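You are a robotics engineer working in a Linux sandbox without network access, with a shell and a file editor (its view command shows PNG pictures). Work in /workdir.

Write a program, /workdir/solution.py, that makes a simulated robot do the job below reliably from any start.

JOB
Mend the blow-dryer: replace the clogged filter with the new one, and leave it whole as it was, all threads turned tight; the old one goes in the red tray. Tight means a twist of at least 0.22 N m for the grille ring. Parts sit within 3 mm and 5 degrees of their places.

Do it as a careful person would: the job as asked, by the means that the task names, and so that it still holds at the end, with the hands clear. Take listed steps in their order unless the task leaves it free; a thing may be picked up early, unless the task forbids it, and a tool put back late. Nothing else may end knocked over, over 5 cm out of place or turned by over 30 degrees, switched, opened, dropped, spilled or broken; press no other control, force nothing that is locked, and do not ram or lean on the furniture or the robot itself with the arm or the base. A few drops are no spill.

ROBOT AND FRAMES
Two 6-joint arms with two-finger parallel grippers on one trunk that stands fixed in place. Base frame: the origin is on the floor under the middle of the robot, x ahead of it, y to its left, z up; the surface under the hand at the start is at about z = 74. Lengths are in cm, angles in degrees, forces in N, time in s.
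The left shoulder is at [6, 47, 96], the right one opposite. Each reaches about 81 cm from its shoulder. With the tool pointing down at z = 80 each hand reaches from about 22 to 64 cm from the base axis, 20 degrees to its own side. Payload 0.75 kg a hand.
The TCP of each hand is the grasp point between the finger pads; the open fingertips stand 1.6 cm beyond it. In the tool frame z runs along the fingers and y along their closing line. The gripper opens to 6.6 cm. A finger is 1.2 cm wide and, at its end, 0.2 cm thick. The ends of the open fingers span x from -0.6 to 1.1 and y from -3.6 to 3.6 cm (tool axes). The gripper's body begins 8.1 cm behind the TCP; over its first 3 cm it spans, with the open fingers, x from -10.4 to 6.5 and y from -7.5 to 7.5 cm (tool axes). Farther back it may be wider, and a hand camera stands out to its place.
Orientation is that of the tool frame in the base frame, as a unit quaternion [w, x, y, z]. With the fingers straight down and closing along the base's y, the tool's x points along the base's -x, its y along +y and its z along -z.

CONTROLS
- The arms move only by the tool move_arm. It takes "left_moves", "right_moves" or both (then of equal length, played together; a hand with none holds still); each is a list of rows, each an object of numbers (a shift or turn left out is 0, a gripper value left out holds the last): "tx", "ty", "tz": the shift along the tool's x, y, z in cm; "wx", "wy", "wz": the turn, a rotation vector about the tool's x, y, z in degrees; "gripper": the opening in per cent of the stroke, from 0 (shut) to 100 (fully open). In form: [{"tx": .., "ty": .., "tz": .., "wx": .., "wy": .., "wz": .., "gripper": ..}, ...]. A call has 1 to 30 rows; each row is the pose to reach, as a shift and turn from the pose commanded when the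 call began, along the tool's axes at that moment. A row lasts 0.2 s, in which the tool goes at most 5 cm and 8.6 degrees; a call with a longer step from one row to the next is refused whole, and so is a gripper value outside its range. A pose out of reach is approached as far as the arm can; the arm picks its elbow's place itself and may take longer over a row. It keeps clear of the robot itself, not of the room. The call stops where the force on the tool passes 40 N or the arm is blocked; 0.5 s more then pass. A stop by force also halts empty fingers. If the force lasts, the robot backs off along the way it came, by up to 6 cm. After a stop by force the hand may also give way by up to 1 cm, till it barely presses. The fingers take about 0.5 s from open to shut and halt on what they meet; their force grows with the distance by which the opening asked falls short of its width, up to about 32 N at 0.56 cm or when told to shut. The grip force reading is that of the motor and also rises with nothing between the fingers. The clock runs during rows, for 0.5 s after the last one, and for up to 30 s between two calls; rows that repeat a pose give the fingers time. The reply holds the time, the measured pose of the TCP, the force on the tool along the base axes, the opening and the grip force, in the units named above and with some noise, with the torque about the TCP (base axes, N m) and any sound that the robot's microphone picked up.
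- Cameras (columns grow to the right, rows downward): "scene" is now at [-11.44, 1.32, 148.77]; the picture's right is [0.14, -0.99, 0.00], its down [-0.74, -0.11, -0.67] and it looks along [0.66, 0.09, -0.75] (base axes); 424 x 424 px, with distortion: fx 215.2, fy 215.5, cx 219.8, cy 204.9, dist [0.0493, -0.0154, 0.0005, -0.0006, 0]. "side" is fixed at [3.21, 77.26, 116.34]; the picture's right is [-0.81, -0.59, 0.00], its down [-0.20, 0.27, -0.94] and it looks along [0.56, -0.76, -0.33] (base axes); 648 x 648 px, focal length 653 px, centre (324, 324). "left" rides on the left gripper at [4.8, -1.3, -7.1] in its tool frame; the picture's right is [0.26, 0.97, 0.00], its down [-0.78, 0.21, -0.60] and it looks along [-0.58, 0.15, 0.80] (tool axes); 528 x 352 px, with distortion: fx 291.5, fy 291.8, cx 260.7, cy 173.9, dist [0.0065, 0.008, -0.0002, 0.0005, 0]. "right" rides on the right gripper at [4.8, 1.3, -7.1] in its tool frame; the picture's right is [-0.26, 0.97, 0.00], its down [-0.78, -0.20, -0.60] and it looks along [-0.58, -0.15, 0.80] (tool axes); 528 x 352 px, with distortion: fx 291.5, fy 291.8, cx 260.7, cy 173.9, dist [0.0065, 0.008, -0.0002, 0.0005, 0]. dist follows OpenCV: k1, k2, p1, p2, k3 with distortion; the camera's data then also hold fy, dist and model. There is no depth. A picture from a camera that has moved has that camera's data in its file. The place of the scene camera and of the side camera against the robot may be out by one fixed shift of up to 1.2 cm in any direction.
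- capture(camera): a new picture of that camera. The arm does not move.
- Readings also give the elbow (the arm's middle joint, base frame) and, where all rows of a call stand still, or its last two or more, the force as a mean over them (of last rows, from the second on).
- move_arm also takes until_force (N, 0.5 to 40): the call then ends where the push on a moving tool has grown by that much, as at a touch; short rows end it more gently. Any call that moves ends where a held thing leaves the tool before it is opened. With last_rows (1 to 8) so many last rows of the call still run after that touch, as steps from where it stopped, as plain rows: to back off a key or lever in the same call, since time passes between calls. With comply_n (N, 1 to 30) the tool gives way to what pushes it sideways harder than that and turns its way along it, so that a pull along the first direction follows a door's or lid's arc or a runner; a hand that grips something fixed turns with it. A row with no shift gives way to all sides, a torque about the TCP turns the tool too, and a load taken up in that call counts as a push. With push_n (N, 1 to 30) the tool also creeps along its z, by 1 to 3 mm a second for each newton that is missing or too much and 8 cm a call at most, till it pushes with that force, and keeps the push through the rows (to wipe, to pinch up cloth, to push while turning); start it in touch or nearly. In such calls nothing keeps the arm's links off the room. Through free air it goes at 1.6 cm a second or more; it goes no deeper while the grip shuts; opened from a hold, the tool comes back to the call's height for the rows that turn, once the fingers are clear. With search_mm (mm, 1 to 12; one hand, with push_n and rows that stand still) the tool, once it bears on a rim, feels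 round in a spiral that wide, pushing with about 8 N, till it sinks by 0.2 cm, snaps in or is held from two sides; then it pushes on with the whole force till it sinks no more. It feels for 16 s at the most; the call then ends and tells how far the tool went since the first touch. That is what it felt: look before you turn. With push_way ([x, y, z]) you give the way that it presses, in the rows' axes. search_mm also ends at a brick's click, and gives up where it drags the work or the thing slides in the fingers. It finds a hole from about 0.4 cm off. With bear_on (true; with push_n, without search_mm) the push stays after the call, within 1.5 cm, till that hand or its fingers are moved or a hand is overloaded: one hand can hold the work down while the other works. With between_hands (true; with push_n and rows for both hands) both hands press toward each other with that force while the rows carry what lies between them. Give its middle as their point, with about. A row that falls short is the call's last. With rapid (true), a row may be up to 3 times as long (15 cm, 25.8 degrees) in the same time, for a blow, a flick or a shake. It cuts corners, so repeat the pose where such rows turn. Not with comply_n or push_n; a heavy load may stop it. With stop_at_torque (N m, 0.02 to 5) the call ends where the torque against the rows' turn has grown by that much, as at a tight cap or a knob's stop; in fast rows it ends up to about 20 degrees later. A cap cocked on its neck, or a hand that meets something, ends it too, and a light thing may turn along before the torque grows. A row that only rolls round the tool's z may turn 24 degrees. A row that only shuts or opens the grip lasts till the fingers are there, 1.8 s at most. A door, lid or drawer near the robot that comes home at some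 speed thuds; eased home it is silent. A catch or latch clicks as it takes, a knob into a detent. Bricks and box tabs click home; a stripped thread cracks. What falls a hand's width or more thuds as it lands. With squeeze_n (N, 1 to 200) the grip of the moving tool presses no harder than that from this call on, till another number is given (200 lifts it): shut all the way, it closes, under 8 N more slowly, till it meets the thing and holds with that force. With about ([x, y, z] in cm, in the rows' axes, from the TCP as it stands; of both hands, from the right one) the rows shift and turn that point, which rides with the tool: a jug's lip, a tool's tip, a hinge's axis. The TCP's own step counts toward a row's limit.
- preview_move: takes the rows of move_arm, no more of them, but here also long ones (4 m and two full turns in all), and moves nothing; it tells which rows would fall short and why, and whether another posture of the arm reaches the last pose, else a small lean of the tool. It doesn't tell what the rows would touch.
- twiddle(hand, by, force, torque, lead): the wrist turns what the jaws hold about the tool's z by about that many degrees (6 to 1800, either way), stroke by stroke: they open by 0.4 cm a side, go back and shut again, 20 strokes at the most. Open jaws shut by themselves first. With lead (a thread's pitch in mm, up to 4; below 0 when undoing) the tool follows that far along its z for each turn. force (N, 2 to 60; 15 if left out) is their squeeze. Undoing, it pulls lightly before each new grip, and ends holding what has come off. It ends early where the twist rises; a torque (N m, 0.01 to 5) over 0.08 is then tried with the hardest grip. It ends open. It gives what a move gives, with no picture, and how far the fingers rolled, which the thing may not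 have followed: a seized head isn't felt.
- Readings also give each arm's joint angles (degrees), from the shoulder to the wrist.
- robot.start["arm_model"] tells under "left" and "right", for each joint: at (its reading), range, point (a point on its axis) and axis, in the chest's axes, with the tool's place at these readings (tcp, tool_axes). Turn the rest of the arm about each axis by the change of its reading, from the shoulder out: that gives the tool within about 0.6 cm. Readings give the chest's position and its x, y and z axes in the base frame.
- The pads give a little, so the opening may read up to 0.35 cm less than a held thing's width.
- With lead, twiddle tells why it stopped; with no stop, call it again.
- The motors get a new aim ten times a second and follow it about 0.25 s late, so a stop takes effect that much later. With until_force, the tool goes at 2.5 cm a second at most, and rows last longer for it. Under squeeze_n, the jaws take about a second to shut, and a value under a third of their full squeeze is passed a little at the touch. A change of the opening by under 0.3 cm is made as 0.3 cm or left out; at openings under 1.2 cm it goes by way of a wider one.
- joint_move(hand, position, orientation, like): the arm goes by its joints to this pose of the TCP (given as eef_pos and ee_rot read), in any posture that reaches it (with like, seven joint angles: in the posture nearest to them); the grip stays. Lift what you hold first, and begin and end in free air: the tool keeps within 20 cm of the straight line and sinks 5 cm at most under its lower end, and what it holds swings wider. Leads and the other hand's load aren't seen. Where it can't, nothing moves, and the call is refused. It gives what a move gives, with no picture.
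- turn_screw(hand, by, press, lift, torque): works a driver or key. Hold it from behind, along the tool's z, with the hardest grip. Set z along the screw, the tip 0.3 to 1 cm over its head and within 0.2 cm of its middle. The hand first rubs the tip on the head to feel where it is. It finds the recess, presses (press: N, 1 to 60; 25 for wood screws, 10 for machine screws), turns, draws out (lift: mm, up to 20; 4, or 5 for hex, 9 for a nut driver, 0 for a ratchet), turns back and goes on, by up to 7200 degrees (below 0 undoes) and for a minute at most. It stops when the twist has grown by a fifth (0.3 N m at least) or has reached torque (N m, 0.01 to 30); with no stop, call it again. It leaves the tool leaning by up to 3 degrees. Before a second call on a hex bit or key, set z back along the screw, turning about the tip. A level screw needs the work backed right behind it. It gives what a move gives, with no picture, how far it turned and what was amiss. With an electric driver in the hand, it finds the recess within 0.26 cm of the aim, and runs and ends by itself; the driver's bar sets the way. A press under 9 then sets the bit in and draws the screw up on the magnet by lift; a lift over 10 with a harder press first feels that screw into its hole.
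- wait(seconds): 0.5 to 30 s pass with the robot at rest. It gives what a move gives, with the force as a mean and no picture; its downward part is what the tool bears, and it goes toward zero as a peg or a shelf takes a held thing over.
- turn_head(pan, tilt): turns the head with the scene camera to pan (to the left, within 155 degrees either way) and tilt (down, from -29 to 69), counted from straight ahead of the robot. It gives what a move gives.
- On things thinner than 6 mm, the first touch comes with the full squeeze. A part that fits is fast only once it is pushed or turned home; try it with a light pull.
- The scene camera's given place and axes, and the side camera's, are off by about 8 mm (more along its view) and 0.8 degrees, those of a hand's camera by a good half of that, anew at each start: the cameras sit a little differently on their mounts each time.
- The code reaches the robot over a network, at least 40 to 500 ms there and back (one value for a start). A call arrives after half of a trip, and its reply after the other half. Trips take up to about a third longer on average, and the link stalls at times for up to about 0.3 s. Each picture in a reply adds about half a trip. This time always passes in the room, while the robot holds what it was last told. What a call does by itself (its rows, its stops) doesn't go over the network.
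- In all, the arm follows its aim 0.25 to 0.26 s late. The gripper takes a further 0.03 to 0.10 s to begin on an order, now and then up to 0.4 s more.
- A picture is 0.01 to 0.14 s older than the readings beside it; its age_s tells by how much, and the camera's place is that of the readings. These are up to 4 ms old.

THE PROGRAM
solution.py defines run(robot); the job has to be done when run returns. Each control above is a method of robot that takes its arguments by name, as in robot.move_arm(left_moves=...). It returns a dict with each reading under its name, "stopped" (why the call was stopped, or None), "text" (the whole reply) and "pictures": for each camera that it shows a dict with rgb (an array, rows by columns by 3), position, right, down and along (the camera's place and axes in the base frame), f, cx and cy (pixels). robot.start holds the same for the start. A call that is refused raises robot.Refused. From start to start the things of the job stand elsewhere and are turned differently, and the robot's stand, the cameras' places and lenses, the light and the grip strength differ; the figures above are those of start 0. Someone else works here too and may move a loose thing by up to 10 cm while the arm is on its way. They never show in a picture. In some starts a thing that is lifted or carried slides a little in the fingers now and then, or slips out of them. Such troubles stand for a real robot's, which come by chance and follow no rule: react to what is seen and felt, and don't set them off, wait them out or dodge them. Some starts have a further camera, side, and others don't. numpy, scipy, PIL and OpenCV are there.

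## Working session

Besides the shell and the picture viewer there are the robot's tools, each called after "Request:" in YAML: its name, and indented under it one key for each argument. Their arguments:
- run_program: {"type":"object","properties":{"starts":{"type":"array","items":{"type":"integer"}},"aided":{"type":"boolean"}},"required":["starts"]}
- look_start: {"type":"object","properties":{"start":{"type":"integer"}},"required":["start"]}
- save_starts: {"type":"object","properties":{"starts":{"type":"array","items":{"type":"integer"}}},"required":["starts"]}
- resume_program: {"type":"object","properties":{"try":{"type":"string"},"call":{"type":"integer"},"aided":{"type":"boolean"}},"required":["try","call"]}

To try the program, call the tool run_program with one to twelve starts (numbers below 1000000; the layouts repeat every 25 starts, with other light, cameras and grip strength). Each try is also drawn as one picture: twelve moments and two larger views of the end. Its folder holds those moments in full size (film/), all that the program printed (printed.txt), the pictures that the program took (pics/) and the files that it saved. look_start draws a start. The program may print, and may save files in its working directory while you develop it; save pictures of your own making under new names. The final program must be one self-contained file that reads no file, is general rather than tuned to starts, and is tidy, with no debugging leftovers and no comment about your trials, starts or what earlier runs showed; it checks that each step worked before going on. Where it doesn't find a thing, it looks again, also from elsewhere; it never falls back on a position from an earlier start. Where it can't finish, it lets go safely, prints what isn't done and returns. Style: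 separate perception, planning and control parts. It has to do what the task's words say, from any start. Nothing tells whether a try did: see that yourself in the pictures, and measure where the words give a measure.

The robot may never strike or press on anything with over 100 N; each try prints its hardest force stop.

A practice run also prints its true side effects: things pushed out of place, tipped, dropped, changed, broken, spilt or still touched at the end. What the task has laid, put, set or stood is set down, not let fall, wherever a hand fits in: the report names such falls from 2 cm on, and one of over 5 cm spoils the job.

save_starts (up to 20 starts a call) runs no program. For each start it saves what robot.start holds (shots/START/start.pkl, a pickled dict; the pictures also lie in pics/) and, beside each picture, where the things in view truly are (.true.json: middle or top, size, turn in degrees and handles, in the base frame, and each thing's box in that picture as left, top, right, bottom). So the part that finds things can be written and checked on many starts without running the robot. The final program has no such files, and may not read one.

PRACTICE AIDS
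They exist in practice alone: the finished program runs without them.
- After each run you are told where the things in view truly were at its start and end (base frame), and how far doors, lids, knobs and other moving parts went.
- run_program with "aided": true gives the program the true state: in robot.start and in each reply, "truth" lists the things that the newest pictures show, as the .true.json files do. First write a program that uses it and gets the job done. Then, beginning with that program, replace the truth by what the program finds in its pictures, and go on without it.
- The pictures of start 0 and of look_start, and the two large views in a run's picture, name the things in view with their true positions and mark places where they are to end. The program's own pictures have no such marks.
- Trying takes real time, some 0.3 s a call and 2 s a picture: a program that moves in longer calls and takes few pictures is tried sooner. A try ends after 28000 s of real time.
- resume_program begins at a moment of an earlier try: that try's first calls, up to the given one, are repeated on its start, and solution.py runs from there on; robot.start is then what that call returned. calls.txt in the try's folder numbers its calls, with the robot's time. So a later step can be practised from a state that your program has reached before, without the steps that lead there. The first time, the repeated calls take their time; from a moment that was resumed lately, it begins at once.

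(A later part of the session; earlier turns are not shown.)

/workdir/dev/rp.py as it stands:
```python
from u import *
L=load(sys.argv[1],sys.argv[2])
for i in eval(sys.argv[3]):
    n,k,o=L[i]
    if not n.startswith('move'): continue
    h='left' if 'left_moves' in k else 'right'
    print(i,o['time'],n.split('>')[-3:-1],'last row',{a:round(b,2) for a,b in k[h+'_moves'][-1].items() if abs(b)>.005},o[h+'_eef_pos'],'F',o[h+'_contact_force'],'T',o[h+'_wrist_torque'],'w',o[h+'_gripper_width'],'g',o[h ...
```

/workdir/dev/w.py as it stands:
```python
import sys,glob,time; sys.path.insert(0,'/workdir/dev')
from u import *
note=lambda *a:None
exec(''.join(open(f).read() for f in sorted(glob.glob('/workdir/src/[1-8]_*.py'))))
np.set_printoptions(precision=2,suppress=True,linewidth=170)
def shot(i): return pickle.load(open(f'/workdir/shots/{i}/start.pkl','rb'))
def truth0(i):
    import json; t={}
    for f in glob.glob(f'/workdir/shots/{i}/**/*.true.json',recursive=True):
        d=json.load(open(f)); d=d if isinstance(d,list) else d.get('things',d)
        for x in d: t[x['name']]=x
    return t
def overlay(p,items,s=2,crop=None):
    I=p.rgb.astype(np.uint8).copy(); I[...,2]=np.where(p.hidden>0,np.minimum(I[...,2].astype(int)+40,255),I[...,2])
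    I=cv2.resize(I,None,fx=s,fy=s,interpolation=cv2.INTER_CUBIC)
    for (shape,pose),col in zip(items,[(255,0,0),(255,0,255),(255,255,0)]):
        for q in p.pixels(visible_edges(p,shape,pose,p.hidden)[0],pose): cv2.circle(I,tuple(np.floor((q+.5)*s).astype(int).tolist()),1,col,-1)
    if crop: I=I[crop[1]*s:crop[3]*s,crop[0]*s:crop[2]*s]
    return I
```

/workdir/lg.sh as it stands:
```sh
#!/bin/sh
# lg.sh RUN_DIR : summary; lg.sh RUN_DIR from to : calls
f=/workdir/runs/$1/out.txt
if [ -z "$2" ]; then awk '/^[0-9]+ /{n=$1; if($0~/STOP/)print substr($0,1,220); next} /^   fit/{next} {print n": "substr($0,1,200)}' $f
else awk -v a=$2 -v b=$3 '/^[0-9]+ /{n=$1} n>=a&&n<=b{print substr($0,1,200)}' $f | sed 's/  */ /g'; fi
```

```bash
cd /workdir && ./lg.sh 015_start10 299 363 | cut -c1-170
```

```text
299 467 let_go_at_neck>back_off 4 [48.25 10.13 92.23] q6 66.0 w 6.61 Fz -2.3 Tz 0.02 ne[48.3, 9.9, 88.7]y-64t0 bl[48.3, 10.0, 89.4]y-91t0 gr[48.2, 9.9, 88.7]y50t0 
 fit 111 pic 300 track_dryer 5 0.72 [48.11 9.79 88.92] tilt[0.8 0.2] d [-0.13 -0.07 -0.01]
STEP put the clogged filter in the tray
301 472 stand_by>cruise 14 [ 30.96 37.14 102.74] q6 24.6 w 6.61 Fz 1.0 Tz 0.02 
303 476 find>go 17 [28.74 -3.04 83.97] q6 62.3 w 6.61 Fz 1.5 Tz 0.05 
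 fit 112 pic 304 best_fit 3 0.80 [31.05 -1.28 74.19] tilt[ 2.4 -2.7] d [0.05 0.22 0.19]
 fit 113 pic 304 best_fit 3 0.81 [31.05 -1.28 74.19] tilt[ 2.6 -2.8] d [0.05 0.22 0.19]
305 479 grasp>go 5 [30.91 -1.54 79.44] q6 61.7 w 6.61 Fz 1.5 Tz -0.02 cl[31.4, -2.7, 75.2]y-89t0 
306 480 grasp>open 1 [30.94 -1.55 79.36] q6 61.7 w 2.99 Fz 1.9 Tz -0.04 cl[31.4, -2.7, 75.2]y-89t0 
 fit 114 pic 307 best_fit 3 0.72 [30.85 -1.66 74.07] tilt[ 0.5 -1.2] d [ 0.1 -0.16 0.07]
 fit 115 pic 307 best_fit 3 0.72 [30.85 -1.66 74.07] tilt[ 0.5 -1.2] d [ 0.1 -0.16 0.07]
308 482 grasp>settle 1 [31.19 -1.2 78.71] q6 61.7 w 2.99 Fz 1.2 Tz -0.03 cl[31.4, -2.7, 75.2]y-89t0 
309 483 settle>trim 1 [31.07 -1.62 78.13] q6 61.6 w 2.99 Fz 1.0 Tz -0.01 cl[31.4, -2.7, 75.2]y-89t0 
310 484 grasp>settle 2 [31.2 -1.48 77.15] q6 61.7 w 2.99 Fz 1.5 Tz 0.01 cl[31.4, -2.7, 75.2]y-89t0 
311 486 settle>trim 1 [31.16 -1.58 77. ] q6 61.9 w 2.99 Fz 0.4 Tz 0.01 cl[31.4, -2.7, 75.2]y-89t0 
 fit 116 pic 312 best_fit 3 0.73 [30.81 -1.69 74.07] tilt[ 0.3 -0.6] d [0.06 0.06 0.07]
 fit 117 pic 312 best_fit 3 0.74 [30.81 -1.69 74.07] tilt[ 0.3 -0.6] d [0.06 0.06 0.07]
313 488 grasp>take 1 [31.12 -1.63 76.98] q6 61.9 w 1.04 Fz 3.8 Tz 0.05 cl[31.4, -2.7, 75.2]y-89t1 
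314 490 pick_up>pick_up 7 [31.13 -1.61 79.9 ] q6 61.9 w 1.04 Fz -2.6 Tz 0.01 cl[31.4, -2.6, 78.1]y-89t1 
 fit 118 pic 315 best_fit 3 0.82 [30.85 -1.63 77.06] tilt[-0.9 -1.3] d [-0. 0.01 0.05]
316 493 put_in_tray>go 10 [ 43.9 -16.98 83.83] q6 38.7 w 1.04 Fz -2.4 Tz -0.01 cl[43.8, -17.7, 82.0]y-89t1 
 fit 119 pic 317 best_fit 3 0.78 [ 43.55 -16.98 80.97] tilt[-0.2 -0.3] d [-0.01 0.01 -0. ]
tray None
318 498 stand_by>cruise 14 [ 31.95 -37.65 102.29] q6 20.0 w 1.04 Fz 0.8 Tz -0.03 cl[31.7, -38.0, 100.4]y-89t0 
320 502 put_in_tray>go 14 [ 44.59 -16.87 84.11] q6 38.1 w 1.04 Fz 0.3 Tz 0.05 cl[44.5, -17.6, 82.3]y-89t0 
 fit 120 pic 321 best_fit 3 0.68 [ 44.29 -16.82 81.25] tilt[ 0.6 -1.7] d [-0. 0. 0.01]
tray [ 49.75 -17. ]
322 505 hover>go 6 [ 49.94 -16.47 81.72] q6 34.3 w 1.04 Fz 0.2 Tz 0.02 cl[49.8, -17.1, 80.0]y-89t2 
 fit 121 pic 323 best_fit 3 0.58 [ 49.57 -16.44 78.89] tilt[ 0.4 -0.2] d [0.01 0. 0.01]
 fit 122 pic 323 best_fit 3 0.69 [ 49.65 -16.47 78.98] tilt[ -2.8 -25.1] d [ 0.09 -0.02 0.1 ]
324 508 put_in_tray>set_down 7 [ 51.97 -16.19 81.46] q6 28.0 w 1.04 Fz 5.1 Tz -0.05 cl[50.5, -17.0, 79.6]y-89t24 
325 509 feel_down>trim 1 [ 51.76 -16.34 80.89] q6 27.7 w 1.04 Fz 5.6 Tz 0.0 cl[50.8, -16.9, 79.7]y-89t24 
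326 510 feel_down>trim 1 [ 51.6 -16.45 80.27] q6 27.6 w 1.04 Fz 5.0 Tz 0.05 re[50.1, -18.0, 75.3]y-90t0 cl[50.7, -17.0, 79.1]y-89t24 
327 511 feel_down>trim 1 [ 51.37 -16.67 79.69] q6 27.7 w 1.04 Fz 3.7 Tz 0.01 re[50.1, -18.0, 75.3]y-90t0 cl[50.4, -17.2, 78.6]y-89t25 
328 512 feel_down>trim 1 [ 51.33 -16.71 79.62] q6 27.7 w 1.04 Fz 4.6 Tz 0.04 re[50.1, -18.0, 75.3]y-90t0 cl[50.4, -17.2, 78.5]y-89t25 
329 513 feel_down>trim 1 [ 51.08 -16.9 78.88] q6 27.7 w 1.04 Fz 4.3 Tz 0.03 re[50.1, -18.0, 75.3]y-90t0 cl[50.2, -17.4, 77.8]y-89t25 
330 514 feel_down>trim 1 [ 51.05 -17.06 78.57] q6 27.5 w 1.04 Fz 4.9 Tz -0.01 re[50.1, -18.0, 75.3]y-90t0 cl[50.1, -17.6, 77.5]y-89t25 
331 515 feel_down>trim 1 [ 51.22 -17.08 78.58] q6 27.5 w 1.04 Fz 5.0 Tz -0.01 re[50.1, -18.0, 75.3]y-90t0 cl[50.3, -17.6, 77.5]y-89t25 
332 516 feel_down>trim 1 [ 51.33 -17.04 78.47] q6 27.4 w 1.04 Fz 5.7 Tz 0.02 re[50.1, -18.0, 75.3]y-90t0 cl[50.4, -17.6, 77.3]y-89t24 
333 518 put_in_tray>set_down 3 [ 51.14 -17. 83.01] q6 28.6 w 1.04 Fz -2.7 Tz -0.02 cl[50.2, -17.5, 81.8]y-89t24 
SETBACK something lies under the clogged filter
335 522 hover>go 20 [ 33.56 -11.14 84.32] q6 35.8 w 0.0 Fz 1.6 Tz 0.02 STOP stopped in row 18 (right hand): the held thing left the tool; the commanded pose is now the me
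336 524 check_grip>release 3 [ 33.6 -11.2 84.1] q6 35.8 w 1.39 Fz 0.2 Tz 0.03 
SETBACK the clogged filter slipped out of the fingers
337 526 attempt>back_off 5 [ 35.4 -11.68 87.46] q6 36.9 w 1.39 Fz -2.3 Tz -0.07 
338 530 find>go 17 [ 29.59 -11.16 84.33] q6 58.1 w 1.39 Fz 2.4 Tz -0.05 
339 532 find>open 1 [ 29.54 -11.24 84.07] q6 58.2 w 6.61 Fz 1.4 Tz 0.01 
 fit 123 pic 340 best_fit 3 0.76 [ 32.69 -10.28 74.08] tilt[ 0.6 -1. ] d [-0.06 0.22 0.08]
 fit 124 pic 340 best_fit 3 0.76 [ 32.69 -10.28 74.08] tilt[ 0.6 -1.1] d [-0.06 0.22 0.08]
341 534 grasp>go 5 [ 32.74 -10.82 79.41] q6 55.1 w 6.61 Fz 1.6 Tz 0.02 cl[33.2, -11.5, 75.2]y-87t0 
342 535 grasp>open 1 [ 32.79 -10.81 79.4 ] q6 55.1 w 2.99 Fz 1.1 Tz -0.02 cl[33.2, -11.5, 75.2]y-87t0 
 fit 125 pic 343 best_fit 3 0.73 [ 32.7 -10.48 74.09] tilt[-0.6 0.5] d [0.2 0.02 0.09]
 fit 126 pic 343 best_fit 3 0.73 [ 32.7 -10.48 74.09] tilt[-0.8 0.7] d [0.2 0.02 0.09]
344 537 grasp>settle 1 [ 32.85 -10.74 78.21] q6 55.2 w 2.99 Fz 1.4 Tz -0.02 cl[33.2, -11.5, 75.2]y-87t0 
345 538 settle>trim 1 [ 33.1 -10.42 78.23] q6 55.0 w 2.99 Fz 1.5 Tz -0.02 cl[33.2, -11.5, 75.2]y-87t0 
346 539 grasp>settle 2 [ 33.11 -10.35 76.93] q6 55.1 w 2.99 Fz 1.7 Tz 0.03 cl[33.2, -11.5, 75.2]y-87t0 
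 fit 127 pic 347 best_fit 3 0.73 [ 32.75 -10.5 74.05] tilt[ 0.4 -0.6] d [-0. -0. 0.05]
 fit 128 pic 347 best_fit 3 0.72 [ 32.75 -10.5 74.05] tilt[ 0.4 -0.7] d [-0. -0. 0.05]
348 542 grasp>take 1 [ 33.14 -10.36 76.91] q6 55.2 w 1.04 Fz 2.5 Tz -0.04 cl[33.2, -11.3, 75.2]y-87t0 
349 544 pick_up>pick_up 7 [ 33.17 -10.45 79.9 ] q6 55.2 w 1.07 Fz -3.7 Tz 0.02 cl[33.2, -11.4, 78.2]y-84t0 
 fit 129 pic 350 best_fit 3 0.78 [ 32.8 -10.42 77.06] tilt[-0.2 -0.9] d [-0.01 0.01 0.04]
351 547 put_in_tray>go 8 [ 44.28 -17.29 83.73] q6 39.0 w 1.07 Fz -0.4 Tz 0.03 cl[44.1, -18.0, 82.0]y-84t1 
 fit 130 pic 352 best_fit 3 0.76 [ 43.88 -17.28 80.96] tilt[-0.9 -0.6] d [-0. 0.01 0.02]
tray [ 49.75 -16.95]
353 550 hover>go 6 [ 50.09 -17.02 81.43] q6 34.0 w 1.07 Fz 0.0 Tz 0.0 cl[49.8, -17.6, 79.8]y-84t2 
 fit 131 pic 354 best_fit 3 0.69 [ 49.63 -17. 78.67] tilt[0.7 0.7] d [-0.01 0.01 0.01]
355 552 put_in_tray>set_down 4 [ 49.86 -17.04 78.26] q6 34.8 w 1.07 Fz 1.0 Tz 0.0 re[50.1, -18.0, 75.3]y-90t0 cl[49.6, -17.7, 76.6]y-84t2 
356 553 feel_down>trim 1 [ 49.8 -17.09 77.66] q6 34.8 w 1.07 Fz 1.8 Tz 0.01 re[50.1, -18.0, 75.3]y-90t0 cl[49.5, -17.8, 76.0]y-84t2 
357 554 feel_down>trim 1 [ 49.9 -17.13 77.31] q6 34.9 w 1.07 Fz 2.9 Tz 0.01 re[50.1, -18.0, 75.3]y-90t0 cl[49.6, -17.8, 75.7]y-84t2 
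358 555 feel_down>trim 1 [ 50.07 -16.99 77.28] q6 34.9 w 1.07 Fz 7.5 Tz -0.01 re[50.1, -18.0, 75.3]y-90t0 cl[49.8, -17.7, 75.6]y-84t1 
359 557 set_down>release 3 [ 50.02 -16.99 77.26] q6 34.9 w 2.46 Fz -1.1 Tz -0.02 re[50.1, -18.0, 75.3]y-90t0 cl[49.8, -17.6, 75.6]y-84t0 
360 559 set_down>back_off 6 [ 50.01 -16.99 82.95] q6 34.9 w 2.46 Fz -3.1 Tz -0.01 
361 560 find>open 1 [ 50.06 -16.97 83.05] q6 34.9 w 6.55 Fz -2.4 Tz -0.02 
 fit 132 pic 362 best_fit 3 0.78 [ 49.66 -16.89 74.64] tilt[ 0.6 -0.9] d [-0.09 0.11 0.64]
 fit 133 pic 362 best_fit 3 0.78 [ 49.66 -16.89 74.64] tilt[ 0.6 -0.9] d [-0.09 0.11 0.64]
363 565 stand_by>cruise 16 [ 31.75 -37.66 102.22] q6 20.7 w 6.55 Fz 1.5 Tz -0.02 
```

```bash
cd /workdir && ./lg.sh 015_start16 253 308 | cut -c1-150; cat dev/fits.py | head -60
```

```text
253 395 let_go_at_neck>back_off 4 [48.61 9.33 92.83] q6 59.3 w 6.6 Fz -3.8 Tz 0.02 ne[48.4, 9.8, 88.7]y45t2 bl[48.4, 9.7, 89.4]y-93t2 gr[48.4, 9.7, 88
 fit 94 pic 254 track_dryer 5 0.66 [48.55 9.71 88.74] tilt[2.1 1.5] d [ 0. 0.01 -0.08]
STEP put the clogged filter in the tray
255 400 stand_by>cruise 15 [ 30.56 36.79 103.22] q6 24.9 w 6.6 Fz 1.1 Tz -0.01 
257 403 find>go 10 [37.82 34.92 84.78] q6 24.6 w 6.6 Fz 0.5 Tz 0.01 
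 fit 95 pic 258 best_fit 3 0.81 [40.85 35.75 74.02] tilt[ 0. -0.5] d [ 0.1 -0. 0.02]
 fit 96 pic 258 best_fit 3 0.82 [40.85 35.75 74.02] tilt[-0. -0.6] d [0.1 0. 0.02]
259 406 grasp>go 5 [40.34 35.16 80.12] q6 24.3 w 6.6 Fz 2.4 Tz -0.03 cl[40.9, 35.8, 75.2]y-87t0 
260 407 grasp>open 1 [40.47 35.12 80.08] q6 24.9 w 2.99 Fz 1.7 Tz 0.03 cl[40.9, 35.8, 75.2]y-87t0 
 fit 97 pic 261 best_fit 3 0.77 [40.84 35.78 74.1 ] tilt[-0.4 -0.7] d [0.09 0.03 0.1 ]
 fit 98 pic 261 best_fit 3 0.77 [40.84 35.78 74.1 ] tilt[-0.4 -0.7] d [0.09 0.03 0.1 ]
262 409 grasp>settle 2 [40.79 35.03 79.09] q6 23.6 w 2.99 Fz 2.0 Tz 0.05 cl[40.9, 35.8, 75.2]y-87t0 
263 410 settle>trim 1 [41.03 35.58 78.61] q6 23.4 w 2.99 Fz 1.9 Tz 0.06 cl[40.9, 35.8, 75.2]y-87t0 
264 410 settle>trim 1 [41.12 35.79 78.55] q6 23.5 w 2.99 Fz 1.4 Tz -0.03 cl[40.9, 35.8, 75.2]y-87t0 
265 412 grasp>settle 2 [40.97 35.05 77.63] q6 23.1 w 2.99 Fz 1.2 Tz 0.04 cl[40.9, 35.8, 75.2]y-87t0 
266 413 settle>trim 1 [40.98 35.41 77.07] q6 23.0 w 2.99 Fz 1.7 Tz 0.03 cl[40.9, 35.8, 75.2]y-87t0 
267 414 settle>trim 1 [41.09 35.7 76.99] q6 23.1 w 2.99 Fz 0.8 Tz 0.04 cl[40.9, 35.8, 75.2]y-87t0 
 fit 99 pic 268 best_fit 3 0.79 [40.82 35.8 74.12] tilt[-0.3 -0.4] d [0.07 0.05 0.12]
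 fit 100 pic 268 best_fit 3 0.79 [40.82 35.8 74.12] tilt[-0.3 -0.4] d [0.07 0.05 0.12]
269 415 grasp>take 1 [41.18 35.76 76.99] q6 23.1 w 1.06 Fz 2.2 Tz 0.05 cl[40.9, 35.8, 75.2]y-87t0 
270 418 pick_up>pick_up 7 [41.55 35.25 81.57] q6 23.8 w 1.06 Fz -3.1 Tz -0.04 cl[41.4, 35.2, 79.8]y-87t3 
 fit 101 pic 271 best_fit 3 0.66 [41.3 35.12 78.66] tilt[-0.5 -5.5] d [-0.03 -0.02 -0.04]
273 423 hover>go 16 [33.97 -3.29 82.09] q6 33.0 w 1.06 Fz -0.2 Tz -0.03 cl[33.4, -3.2, 80.4]y-118t4 
 fit 102 pic 274 best_fit 3 0.67 [33.46 -3.15 79.22] tilt[-1.1 -0.8] d [ 0. -0.01 0.03]
275 425 set_aside>set_down 5 [33.73 -2.98 78.52] q6 31.1 w 1.06 Fz 0.7 Tz 0.0 cl[33.1, -2.9, 76.9]y-120t5 
276 426 feel_down>trim 1 [33.53 -2.52 77.02] q6 30.9 w 1.06 Fz 5.3 Tz 0.0 cl[32.9, -2.4, 75.4]y-120t5 
277 427 feel_down>trim 1 [33.43 -2.48 76.81] q6 30.9 w 1.06 Fz 15.6 Tz 0.03 cl[32.8, -2.4, 75.2]y-120t0 
278 428 set_down>release 3 [34.05 -3.41 77.96] q6 31.7 w 2.46 Fz -0.5 Tz -0.03 cl[33.4, -3.2, 75.2]y-119t0 
279 430 set_down>back_off 7 [35.15 -4.44 85.11] q6 31.6 w 2.46 Fz -2.0 Tz 0.0 
280 435 stand_by>cruise 20 [ 30.68 37.01 103.12] q6 24.3 w 2.46 Fz 1.8 Tz 0.0 
281 439 find>go 17 [30.12 -2.32 84.12] q6 62.0 w 6.6 Fz 0.4 Tz 0.0 
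 fit 103 pic 282 best_fit 3 0.66 [33.88 -3.6 73.67] tilt[ 1.3 -0. ] d [ 0.38 -0.1 -0.33]
 fit 104 pic 282 best_fit 3 0.84 [33.82 -3.64 73.99] tilt[-1.7 -2.8] d [ 0.32 -0.14 -0.01]
283 443 grasp>go 8 [33.69 -3.53 79.53] q6 88.9 w 6.6 Fz 1.7 Tz -0.02 cl[33.4, -3.2, 75.2]y-119t0 
284 444 grasp>open 1 [33.69 -3.63 79.41] q6 89.3 w 2.99 Fz 1.7 Tz 0.02 cl[33.4, -3.2, 75.2]y-119t0 
 fit 105 pic 285 best_fit 3 0.84 [33.59 -3.19 73.92] tilt[-1.2 -1.1] d [ 0.09 0.06 -0.08]
 fit 106 pic 285 best_fit 3 0.84 [33.59 -3.19 73.92] tilt[-1.2 -1.1] d [ 0.09 0.06 -0.08]
286 446 grasp>settle 2 [33.9 -3.36 78.22] q6 89.4 w 2.99 Fz 1.8 Tz 0.05 cl[33.4, -3.2, 75.2]y-119t0 
287 447 settle>trim 1 [33.92 -3.19 78.22] q6 89.3 w 2.99 Fz 0.7 Tz 0.02 cl[33.4, -3.2, 75.2]y-119t0 
288 448 settle>trim 1 [33.92 -3.18 78.21] q6 89.3 w 2.99 Fz 0.7 Tz 0.03 cl[33.4, -3.2, 75.2]y-119t0 
289 448 settle>trim 1 [33.82 -3.24 78.21] q6 89.7 w 2.99 Fz 1.2 Tz 0.05 cl[33.4, -3.2, 75.2]y-119t0 
290 450 grasp>settle 2 [33.74 -3.25 76.75] q6 89.7 w 2.99 Fz 2.1 Tz 0.01 cl[33.4, -3.2, 75.2]y-119t0 
 fit 107 pic 291 best_fit 3 0.84 [33.55 -3.17 73.89] tilt[-1. -0.8] d [ 0.05 0.08 -0.11]
 fit 108 pic 291 best_fit 3 0.85 [33.55 -3.17 73.89] tilt[-1. -0.8] d [ 0.05 0.08 -0.11]
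292 452 grasp>take 1 [33.71 -3.26 76.65] q6 89.7 w 1.06 Fz 4.3 Tz 0.02 cl[33.4, -3.1, 75.2]y-119t0 
293 454 pick_up>pick_up 7 [33.71 -3.17 79.63] q6 89.6 w 1.06 Fz -3.1 Tz 0.01 cl[33.4, -3.1, 78.2]y-119t0 
 fit 109 pic 294 best_fit 3 0.81 [33.55 -3.02 76.87] tilt[-0.7 -0.2] d [-0.08 0.04 0.01]
295 457 put_in_tray>go 10 [ 42.89 -15.78 83.89] q6 42.0 w 1.06 Fz -1.8 Tz -0.03 cl[42.6, -15.8, 82.4]y-89t0 
 fit 110 pic 296 best_fit 3 0.85 [ 42.66 -15.74 81.12] tilt[-0.1 -1.3] d [ 0.01 -0.01 -0.02]
tray [ 50.12 -18.62]
297 460 hover>go 6 [ 50.2 -18.51 81.55] q6 33.2 w 1.06 Fz 0.3 Tz 0.01 cl[49.8, -18.5, 80.0]y-89t2 
 fit 111 pic 298 best_fit 3 0.76 [ 49.85 -18.44 78.82] tilt[0.2 0.6] d [-0. -0.01 0.01]
299 462 put_in_tray>set_down 4 [ 50.32 -18.56 78.29] q6 33.7 w 1.06 Fz 2.0 Tz -0.02 re[50.1, -18.0, 75.3]y-90t0 cl[50.0, -18.6, 76.7]y-89t2 
300 463 feel_down>trim 1 [ 50.25 -18.61 77.79] q6 33.7 w 1.06 Fz 1.9 Tz -0.02 re[50.1, -18.0, 75.3]y-90t0 cl[49.9, -18.6, 76.3]y-89t2 
301 464 feel_down>trim 1 [ 50.41 -18.59 77.38] q6 33.7 w 1.06 Fz 1.6 Tz -0.01 re[50.1, -18.0, 75.3]y-90t0 cl[50.1, -18.6, 75.8]y-89t1 
302 465 feel_down>trim 1 [ 50.48 -18.57 77.19] q6 33.7 w 1.06 Fz 4.0 Tz -0.04 re[50.1, -18.0, 75.3]y-90t0 cl[50.1, -18.6, 75.6]y-89t1 
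303 466 feel_down>trim 1 [ 50.59 -18.5 77.18] q6 33.8 w 1.06 Fz 8.9 Tz -0.01 re[50.1, -18.0, 75.3]y-90t0 cl[50.3, -18.5, 75.6]y-89t1 
304 467 set_down>release 3 [ 50.58 -18.42 77.19] q6 33.8 w 2.46 Fz 0.2 Tz 0.01 re[50.1, -18.0, 75.3]y-90t0 cl[50.3, -18.5, 75.6]y-89t0 
305 470 set_down>back_off 7 [ 50.54 -18.35 82.97] q6 33.5 w 2.46 Fz -3.0 Tz -0.06 
306 471 find>open 1 [ 50.58 -18.32 83.15] q6 33.5 w 6.55 Fz -1.9 Tz -0.01 
 fit 112 pic 307 best_fit 3 0.82 [ 50.33 -18.46 74.48] tilt[-0.2 -0.9] d [0.08 0.04 0.48]
 fit 113 pic 307 best_fit 3 0.82 [ 50.33 -18.46 74.48] tilt[-0.2 -0.9] d [0.08 0.04 0.48]
308 476 stand_by>cruise 16 [ 31.82 -37.66 102.26] q6 21.7 w 6.55 Fz 0.1 Tz -0.03 
from w import *
def getfits(run,s=None):
    d=sorted(glob.glob(f'/workdir/runs/{int(run):03d}_'+("*" if s is None else f"start{s}")))[0]
    L=pickle.load(open(d+'/log.pkl','rb')); F=pickle.load(open(d+'/fits.pkl','rb'))
    for f in F:
        f["shape"]=[Solid(*x) if len(x)==4 else Solid(x[0],x[1],(),x[2]) for x in f["shape"]]; o=L[f['i']][2]; f['data']=list(o['pictures'].values())[0]; f['truth']={t['name']:t for t in o.get('truth') or []}
    return L,F
def pic(f):
    p=Picture(f['data']); p.pose=f['cam']; p.hidden=np.unpackbits(f['hidden']).reshape(p.hidden.shape); return p
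def label(I,t): cv2.putText(I,t,(5,18),0,.55,(0,0,0),3); cv2.putText(I,t,(5,18),0,.55,(255,255,0),1); return I
if __name__=='__main__':
    run,s=sys.argv[1],sys.argv[2]; L,F=getfits(run,s); ks=eval(sys.argv[3]) if len(sys.argv)>3 else range(len(F)); full=len(sys.argv)>4
    sheet([label(overlay(pic(F[k]),[(F[k]['shape'],F[k]['pose'])],2,None if full else (150,0,390,260)),f"{k} {F[k]['tag'].split('>')[-1]} {F[k]['score']:.2f}") for k in ks],2 if full else 4,'/workdir/tmp/a.png',.9 if full else 1)
```

```bash
cd /workdir && ./lg.sh 015_start16 238 253 | cut -c1-150; cd dev; python rp.py 15 16 "[247]" | head -30; python fits.py 15 10 "[119,120]" full
```

```text
238 374 tighten_stroke>grip_ring 30 [48.24 9.59 92.07] q6 86.8 w 6.6 Fz -0.8 Tz -0.04 ne[48.3, 9.7, 88.7]y45t2 bl[48.3, 9.7, 89.4]y-93t2 gr[48.3, 9.7,
239 377 tighten_stroke>grip_ring 10 [48.32 9.89 92.79] q6 165.0 w 6.6 Fz 2.0 Tz 0.0 ne[48.3, 9.7, 88.7]y45t2 bl[48.3, 9.7, 89.4]y-93t2 gr[48.3, 9.7, 8
 fit 93 pic 240 track_dryer 5 0.62 [48.55 9.69 88.82] tilt[1.8 1.9] d [ 0.04 -0.26 0.01]
241 379 grip_ring>settle 2 [48.5 10.02 91.36] q6 165.3 w 6.6 Fz 0.5 Tz -0.03 ne[48.3, 9.7, 88.7]y45t2 bl[48.3, 9.7, 89.4]y-93t2 gr[48.3, 9.7, 88.7]y13
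242 380 grip_ring>settle 2 [48.36 9.91 89.7 ] q6 165.7 w 6.6 Fz 2.0 Tz -0.01 ne[48.3, 9.7, 88.7]y45t2 bl[48.3, 9.7, 89.4]y-93t2 gr[48.3, 9.7, 88.7]y13
243 381 settle>trim 1 [48.28 10.01 89.71] q6 165.7 w 6.6 Fz 0.2 Tz -0.03 ne[48.3, 9.7, 88.7]y45t2 bl[48.3, 9.7, 89.4]y-93t2 gr[48.3, 9.7, 88.7]y137t2 
244 382 settle>trim 1 [48.42 9.89 90.09] q6 165.8 w 6.6 Fz 1.2 Tz -0.02 ne[48.3, 9.7, 88.7]y45t2 bl[48.3, 9.7, 89.4]y-93t2 gr[48.3, 9.7, 88.7]y137t2 
245 383 grip_ring>take 1 [48.44 9.86 90.19] q6 166.0 w 5.87 Fz -5.2 Tz 0.03 ne[48.3, 9.7, 88.7]y45t2 bl[48.3, 9.7, 89.4]y-93t2 gr[48.3, 9.7, 88.7]y137
246 384 feel_down>trim 1 [48.47 9.85 90.19] q6 166.0 w 5.87 Fz 6.2 Tz 0.03 ne[48.3, 9.7, 88.7]y45t2 bl[48.3, 9.7, 89.4]y-93t2 gr[48.3, 9.7, 88.8]y137t
247 389 turn_ring>turn 30 [48.8 9.73 90.08] q6 60.9 w 5.87 Fz 4.5 Tz -0.38 ne[48.4, 9.7, 88.7]y45t2 bl[48.4, 9.7, 89.4]y-93t2 gr[48.3, 9.7, 88.7]y31t2
248 390 turn_ring>turn 1 [48.79 9.75 90.08] q6 61.4 w 5.87 Fz 7.2 Tz 0.11 ne[48.4, 9.7, 88.7]y45t2 bl[48.4, 9.7, 89.4]y-93t2 gr[48.3, 9.7, 88.7]y32t2 
249 391 turn_ring>turn 1 [48.8 9.74 90.09] q6 60.4 w 5.87 Fz -0.5 Tz 0.37 ne[48.4, 9.7, 88.7]y45t2 bl[48.4, 9.7, 89.4]y-93t2 gr[48.3, 9.7, 88.7]y31t2 
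250 392 turn_ring>turn 1 [48.81 9.73 90.1 ] q6 58.6 w 5.87 Fz -1.2 Tz 0.44 ne[48.4, 9.7, 88.7]y45t2 bl[48.4, 9.7, 89.4]y-93t2 gr[48.3, 9.7, 88.7]y29t2
251 393 turn_ring>turn 1 [48.82 9.75 90.08] q6 57.4 w 5.87 Fz 7.4 Tz 0.55 ne[48.4, 9.8, 88.7]y45t2 bl[48.4, 9.7, 89.4]y-93t2 gr[48.4, 9.7, 88.7]y28t2 
turns -0.05307685857746868 twist 0.55
off home [ 0.16 -0.27 -0.55]
252 394 let_go_at_neck>release 3 [48.68 9.57 90.09] q6 58.8 w 6.6 Fz -1.1 Tz -0.02 ne[48.4, 9.8, 88.7]y45t2 bl[48.4, 9.7, 89.4]y-93t2 gr[48.4, 9.7, 88
253 395 let_go_at_neck>back_off 4 [48.61 9.33 92.83] q6 59.3 w 6.6 Fz -3.8 Tz 0.02 ne[48.4, 9.8, 88.7]y45t2 bl[48.4, 9.7, 89.4]y-93t2 gr[48.4, 9.7, 88
 fit 94 pic 254 track_dryer 5 0.66 [48.55 9.71 88.74] tilt[2.1 1.5] d [ 0. 0.01 -0.08]
STEP put the clogged filter in the tray
247 388.8 ['turn_ring', 'turn'] last row {'tx': 0.5, 'tz': 0.09, 'wx': 2.21, 'wy': 0.1, 'wz': 178.87} [48.8, 9.73, 90.08] F [6.4, -4.2, 4.5] T [0.31, 0.14, -0.38] w 5.87 g 32.7 stopped in row 20 (left hand): the torque grew by the amount asked; the commanded pose is now the measured one 
```

View /workdir/tmp/a.png

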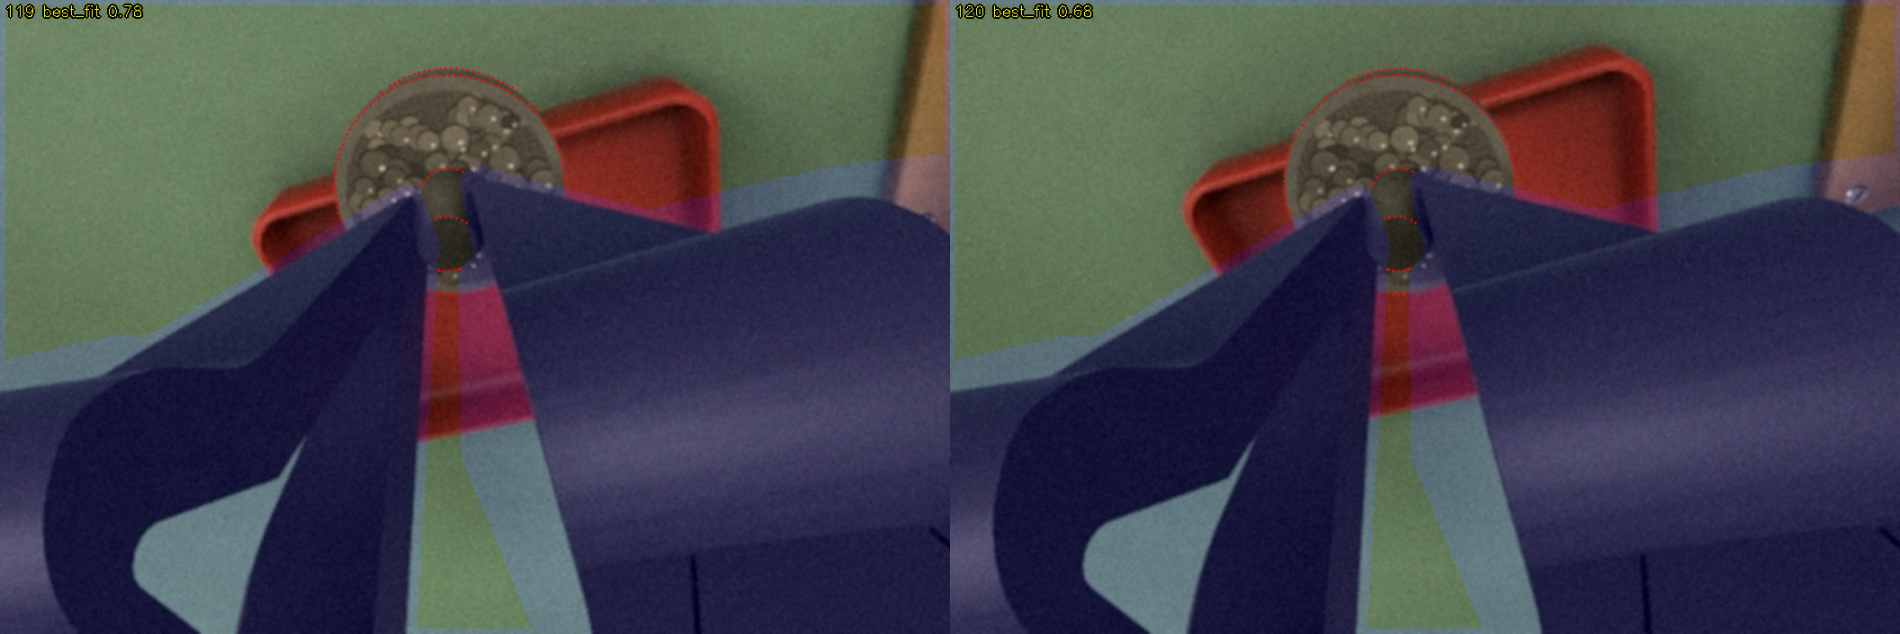

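```bash
cd /workdir/dev && cat replay.py; cat w.py | head -50
```

```text
import sys,pickle,glob,os,re,numpy as np
def replay(run,s):
    d=sorted(glob.glob(f'/workdir/runs/{int(run):03d}_start{s}'))[0]
    src=open([f for f in (d+'/solution_used.py',d+'/solution.py') if os.path.exists(f)][0]).read()
    src=src.split('# ---- development wrapper')[0]
    import types; m=types.ModuleType('sol'); sys.modules['sol']=m; G=m.__dict__; G['note']=lambda *a:None; exec(src,G)
    L=pickle.load(open(d+'/log.pkl','rb')); st={'i':0}; rec=[]
    class R:
        start=L[0][2]; Refused=RuntimeError
        def __getattr__(s,n):
            def c(**k): st['i']+=1; return L[st['i']][2]
            return c
    H=G['Hand']; send=H.send
    def s2(self,commands,**o):
        c0,j0=self.command.copy(),self.joints.copy(); r=send(self,commands,**o)
        rec.append(dict(i=st['i'],tag=L[st['i']][0],side=self.side,c0=c0,j0=j0,c1=self.command.copy(),j1=self.joints.copy(),n=len(commands),F=self.press,lags=self.lags.copy(),stop=r)); return r
    H.send=s2
    try: G['run'](R())
    except IndexError: pass
    pickle.dump(rec,open(d+'/rec.pkl','wb')); return rec
if __name__=='__main__': replay(*sys.argv[1:3])
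import sys,glob,time; sys.path.insert(0,'/workdir/dev')
from u import *
note=lambda *a:None
exec(''.join(open(f).read() for f in sorted(glob.glob('/workdir/src/[1-8]_*.py'))))
np.set_printoptions(precision=2,suppress=True,linewidth=170)
def shot(i): return pickle.load(open(f'/workdir/shots/{i}/start.pkl','rb'))
def truth0(i):
    import json; t={}
    for f in glob.glob(f'/workdir/shots/{i}/**/*.true.json',recursive=True):
        d=json.load(open(f)); d=d if isinstance(d,list) else d.get('things',d)
        for x in d: t[x['name']]=x
    return t
def overlay(p,items,s=2,crop=None):
    I=p.rgb.astype(np.uint8).copy(); I[...,2]=np.where(p.hidden>0,np.minimum(I[...,2].astype(int)+40,255),I[...,2])
    I=cv2.resize(I,None,fx=s,fy=s,interpolation=cv2.INTER_CUBIC)
    for (shape,pose),col in zip(items,[(255,0,0),(255,0,255),(255,255,0)]):
        for q in p.pixels(visible_edges(p,shape,pose,p.hidden)[0],pose): cv2.circle(I,tuple(np.floor((q+.5)*s).astype(int).tolist()),1,col,-1)
    if crop: I=I[crop[1]*s:crop[3]*s,crop[0]*s:crop[2]*s]
    return I
```

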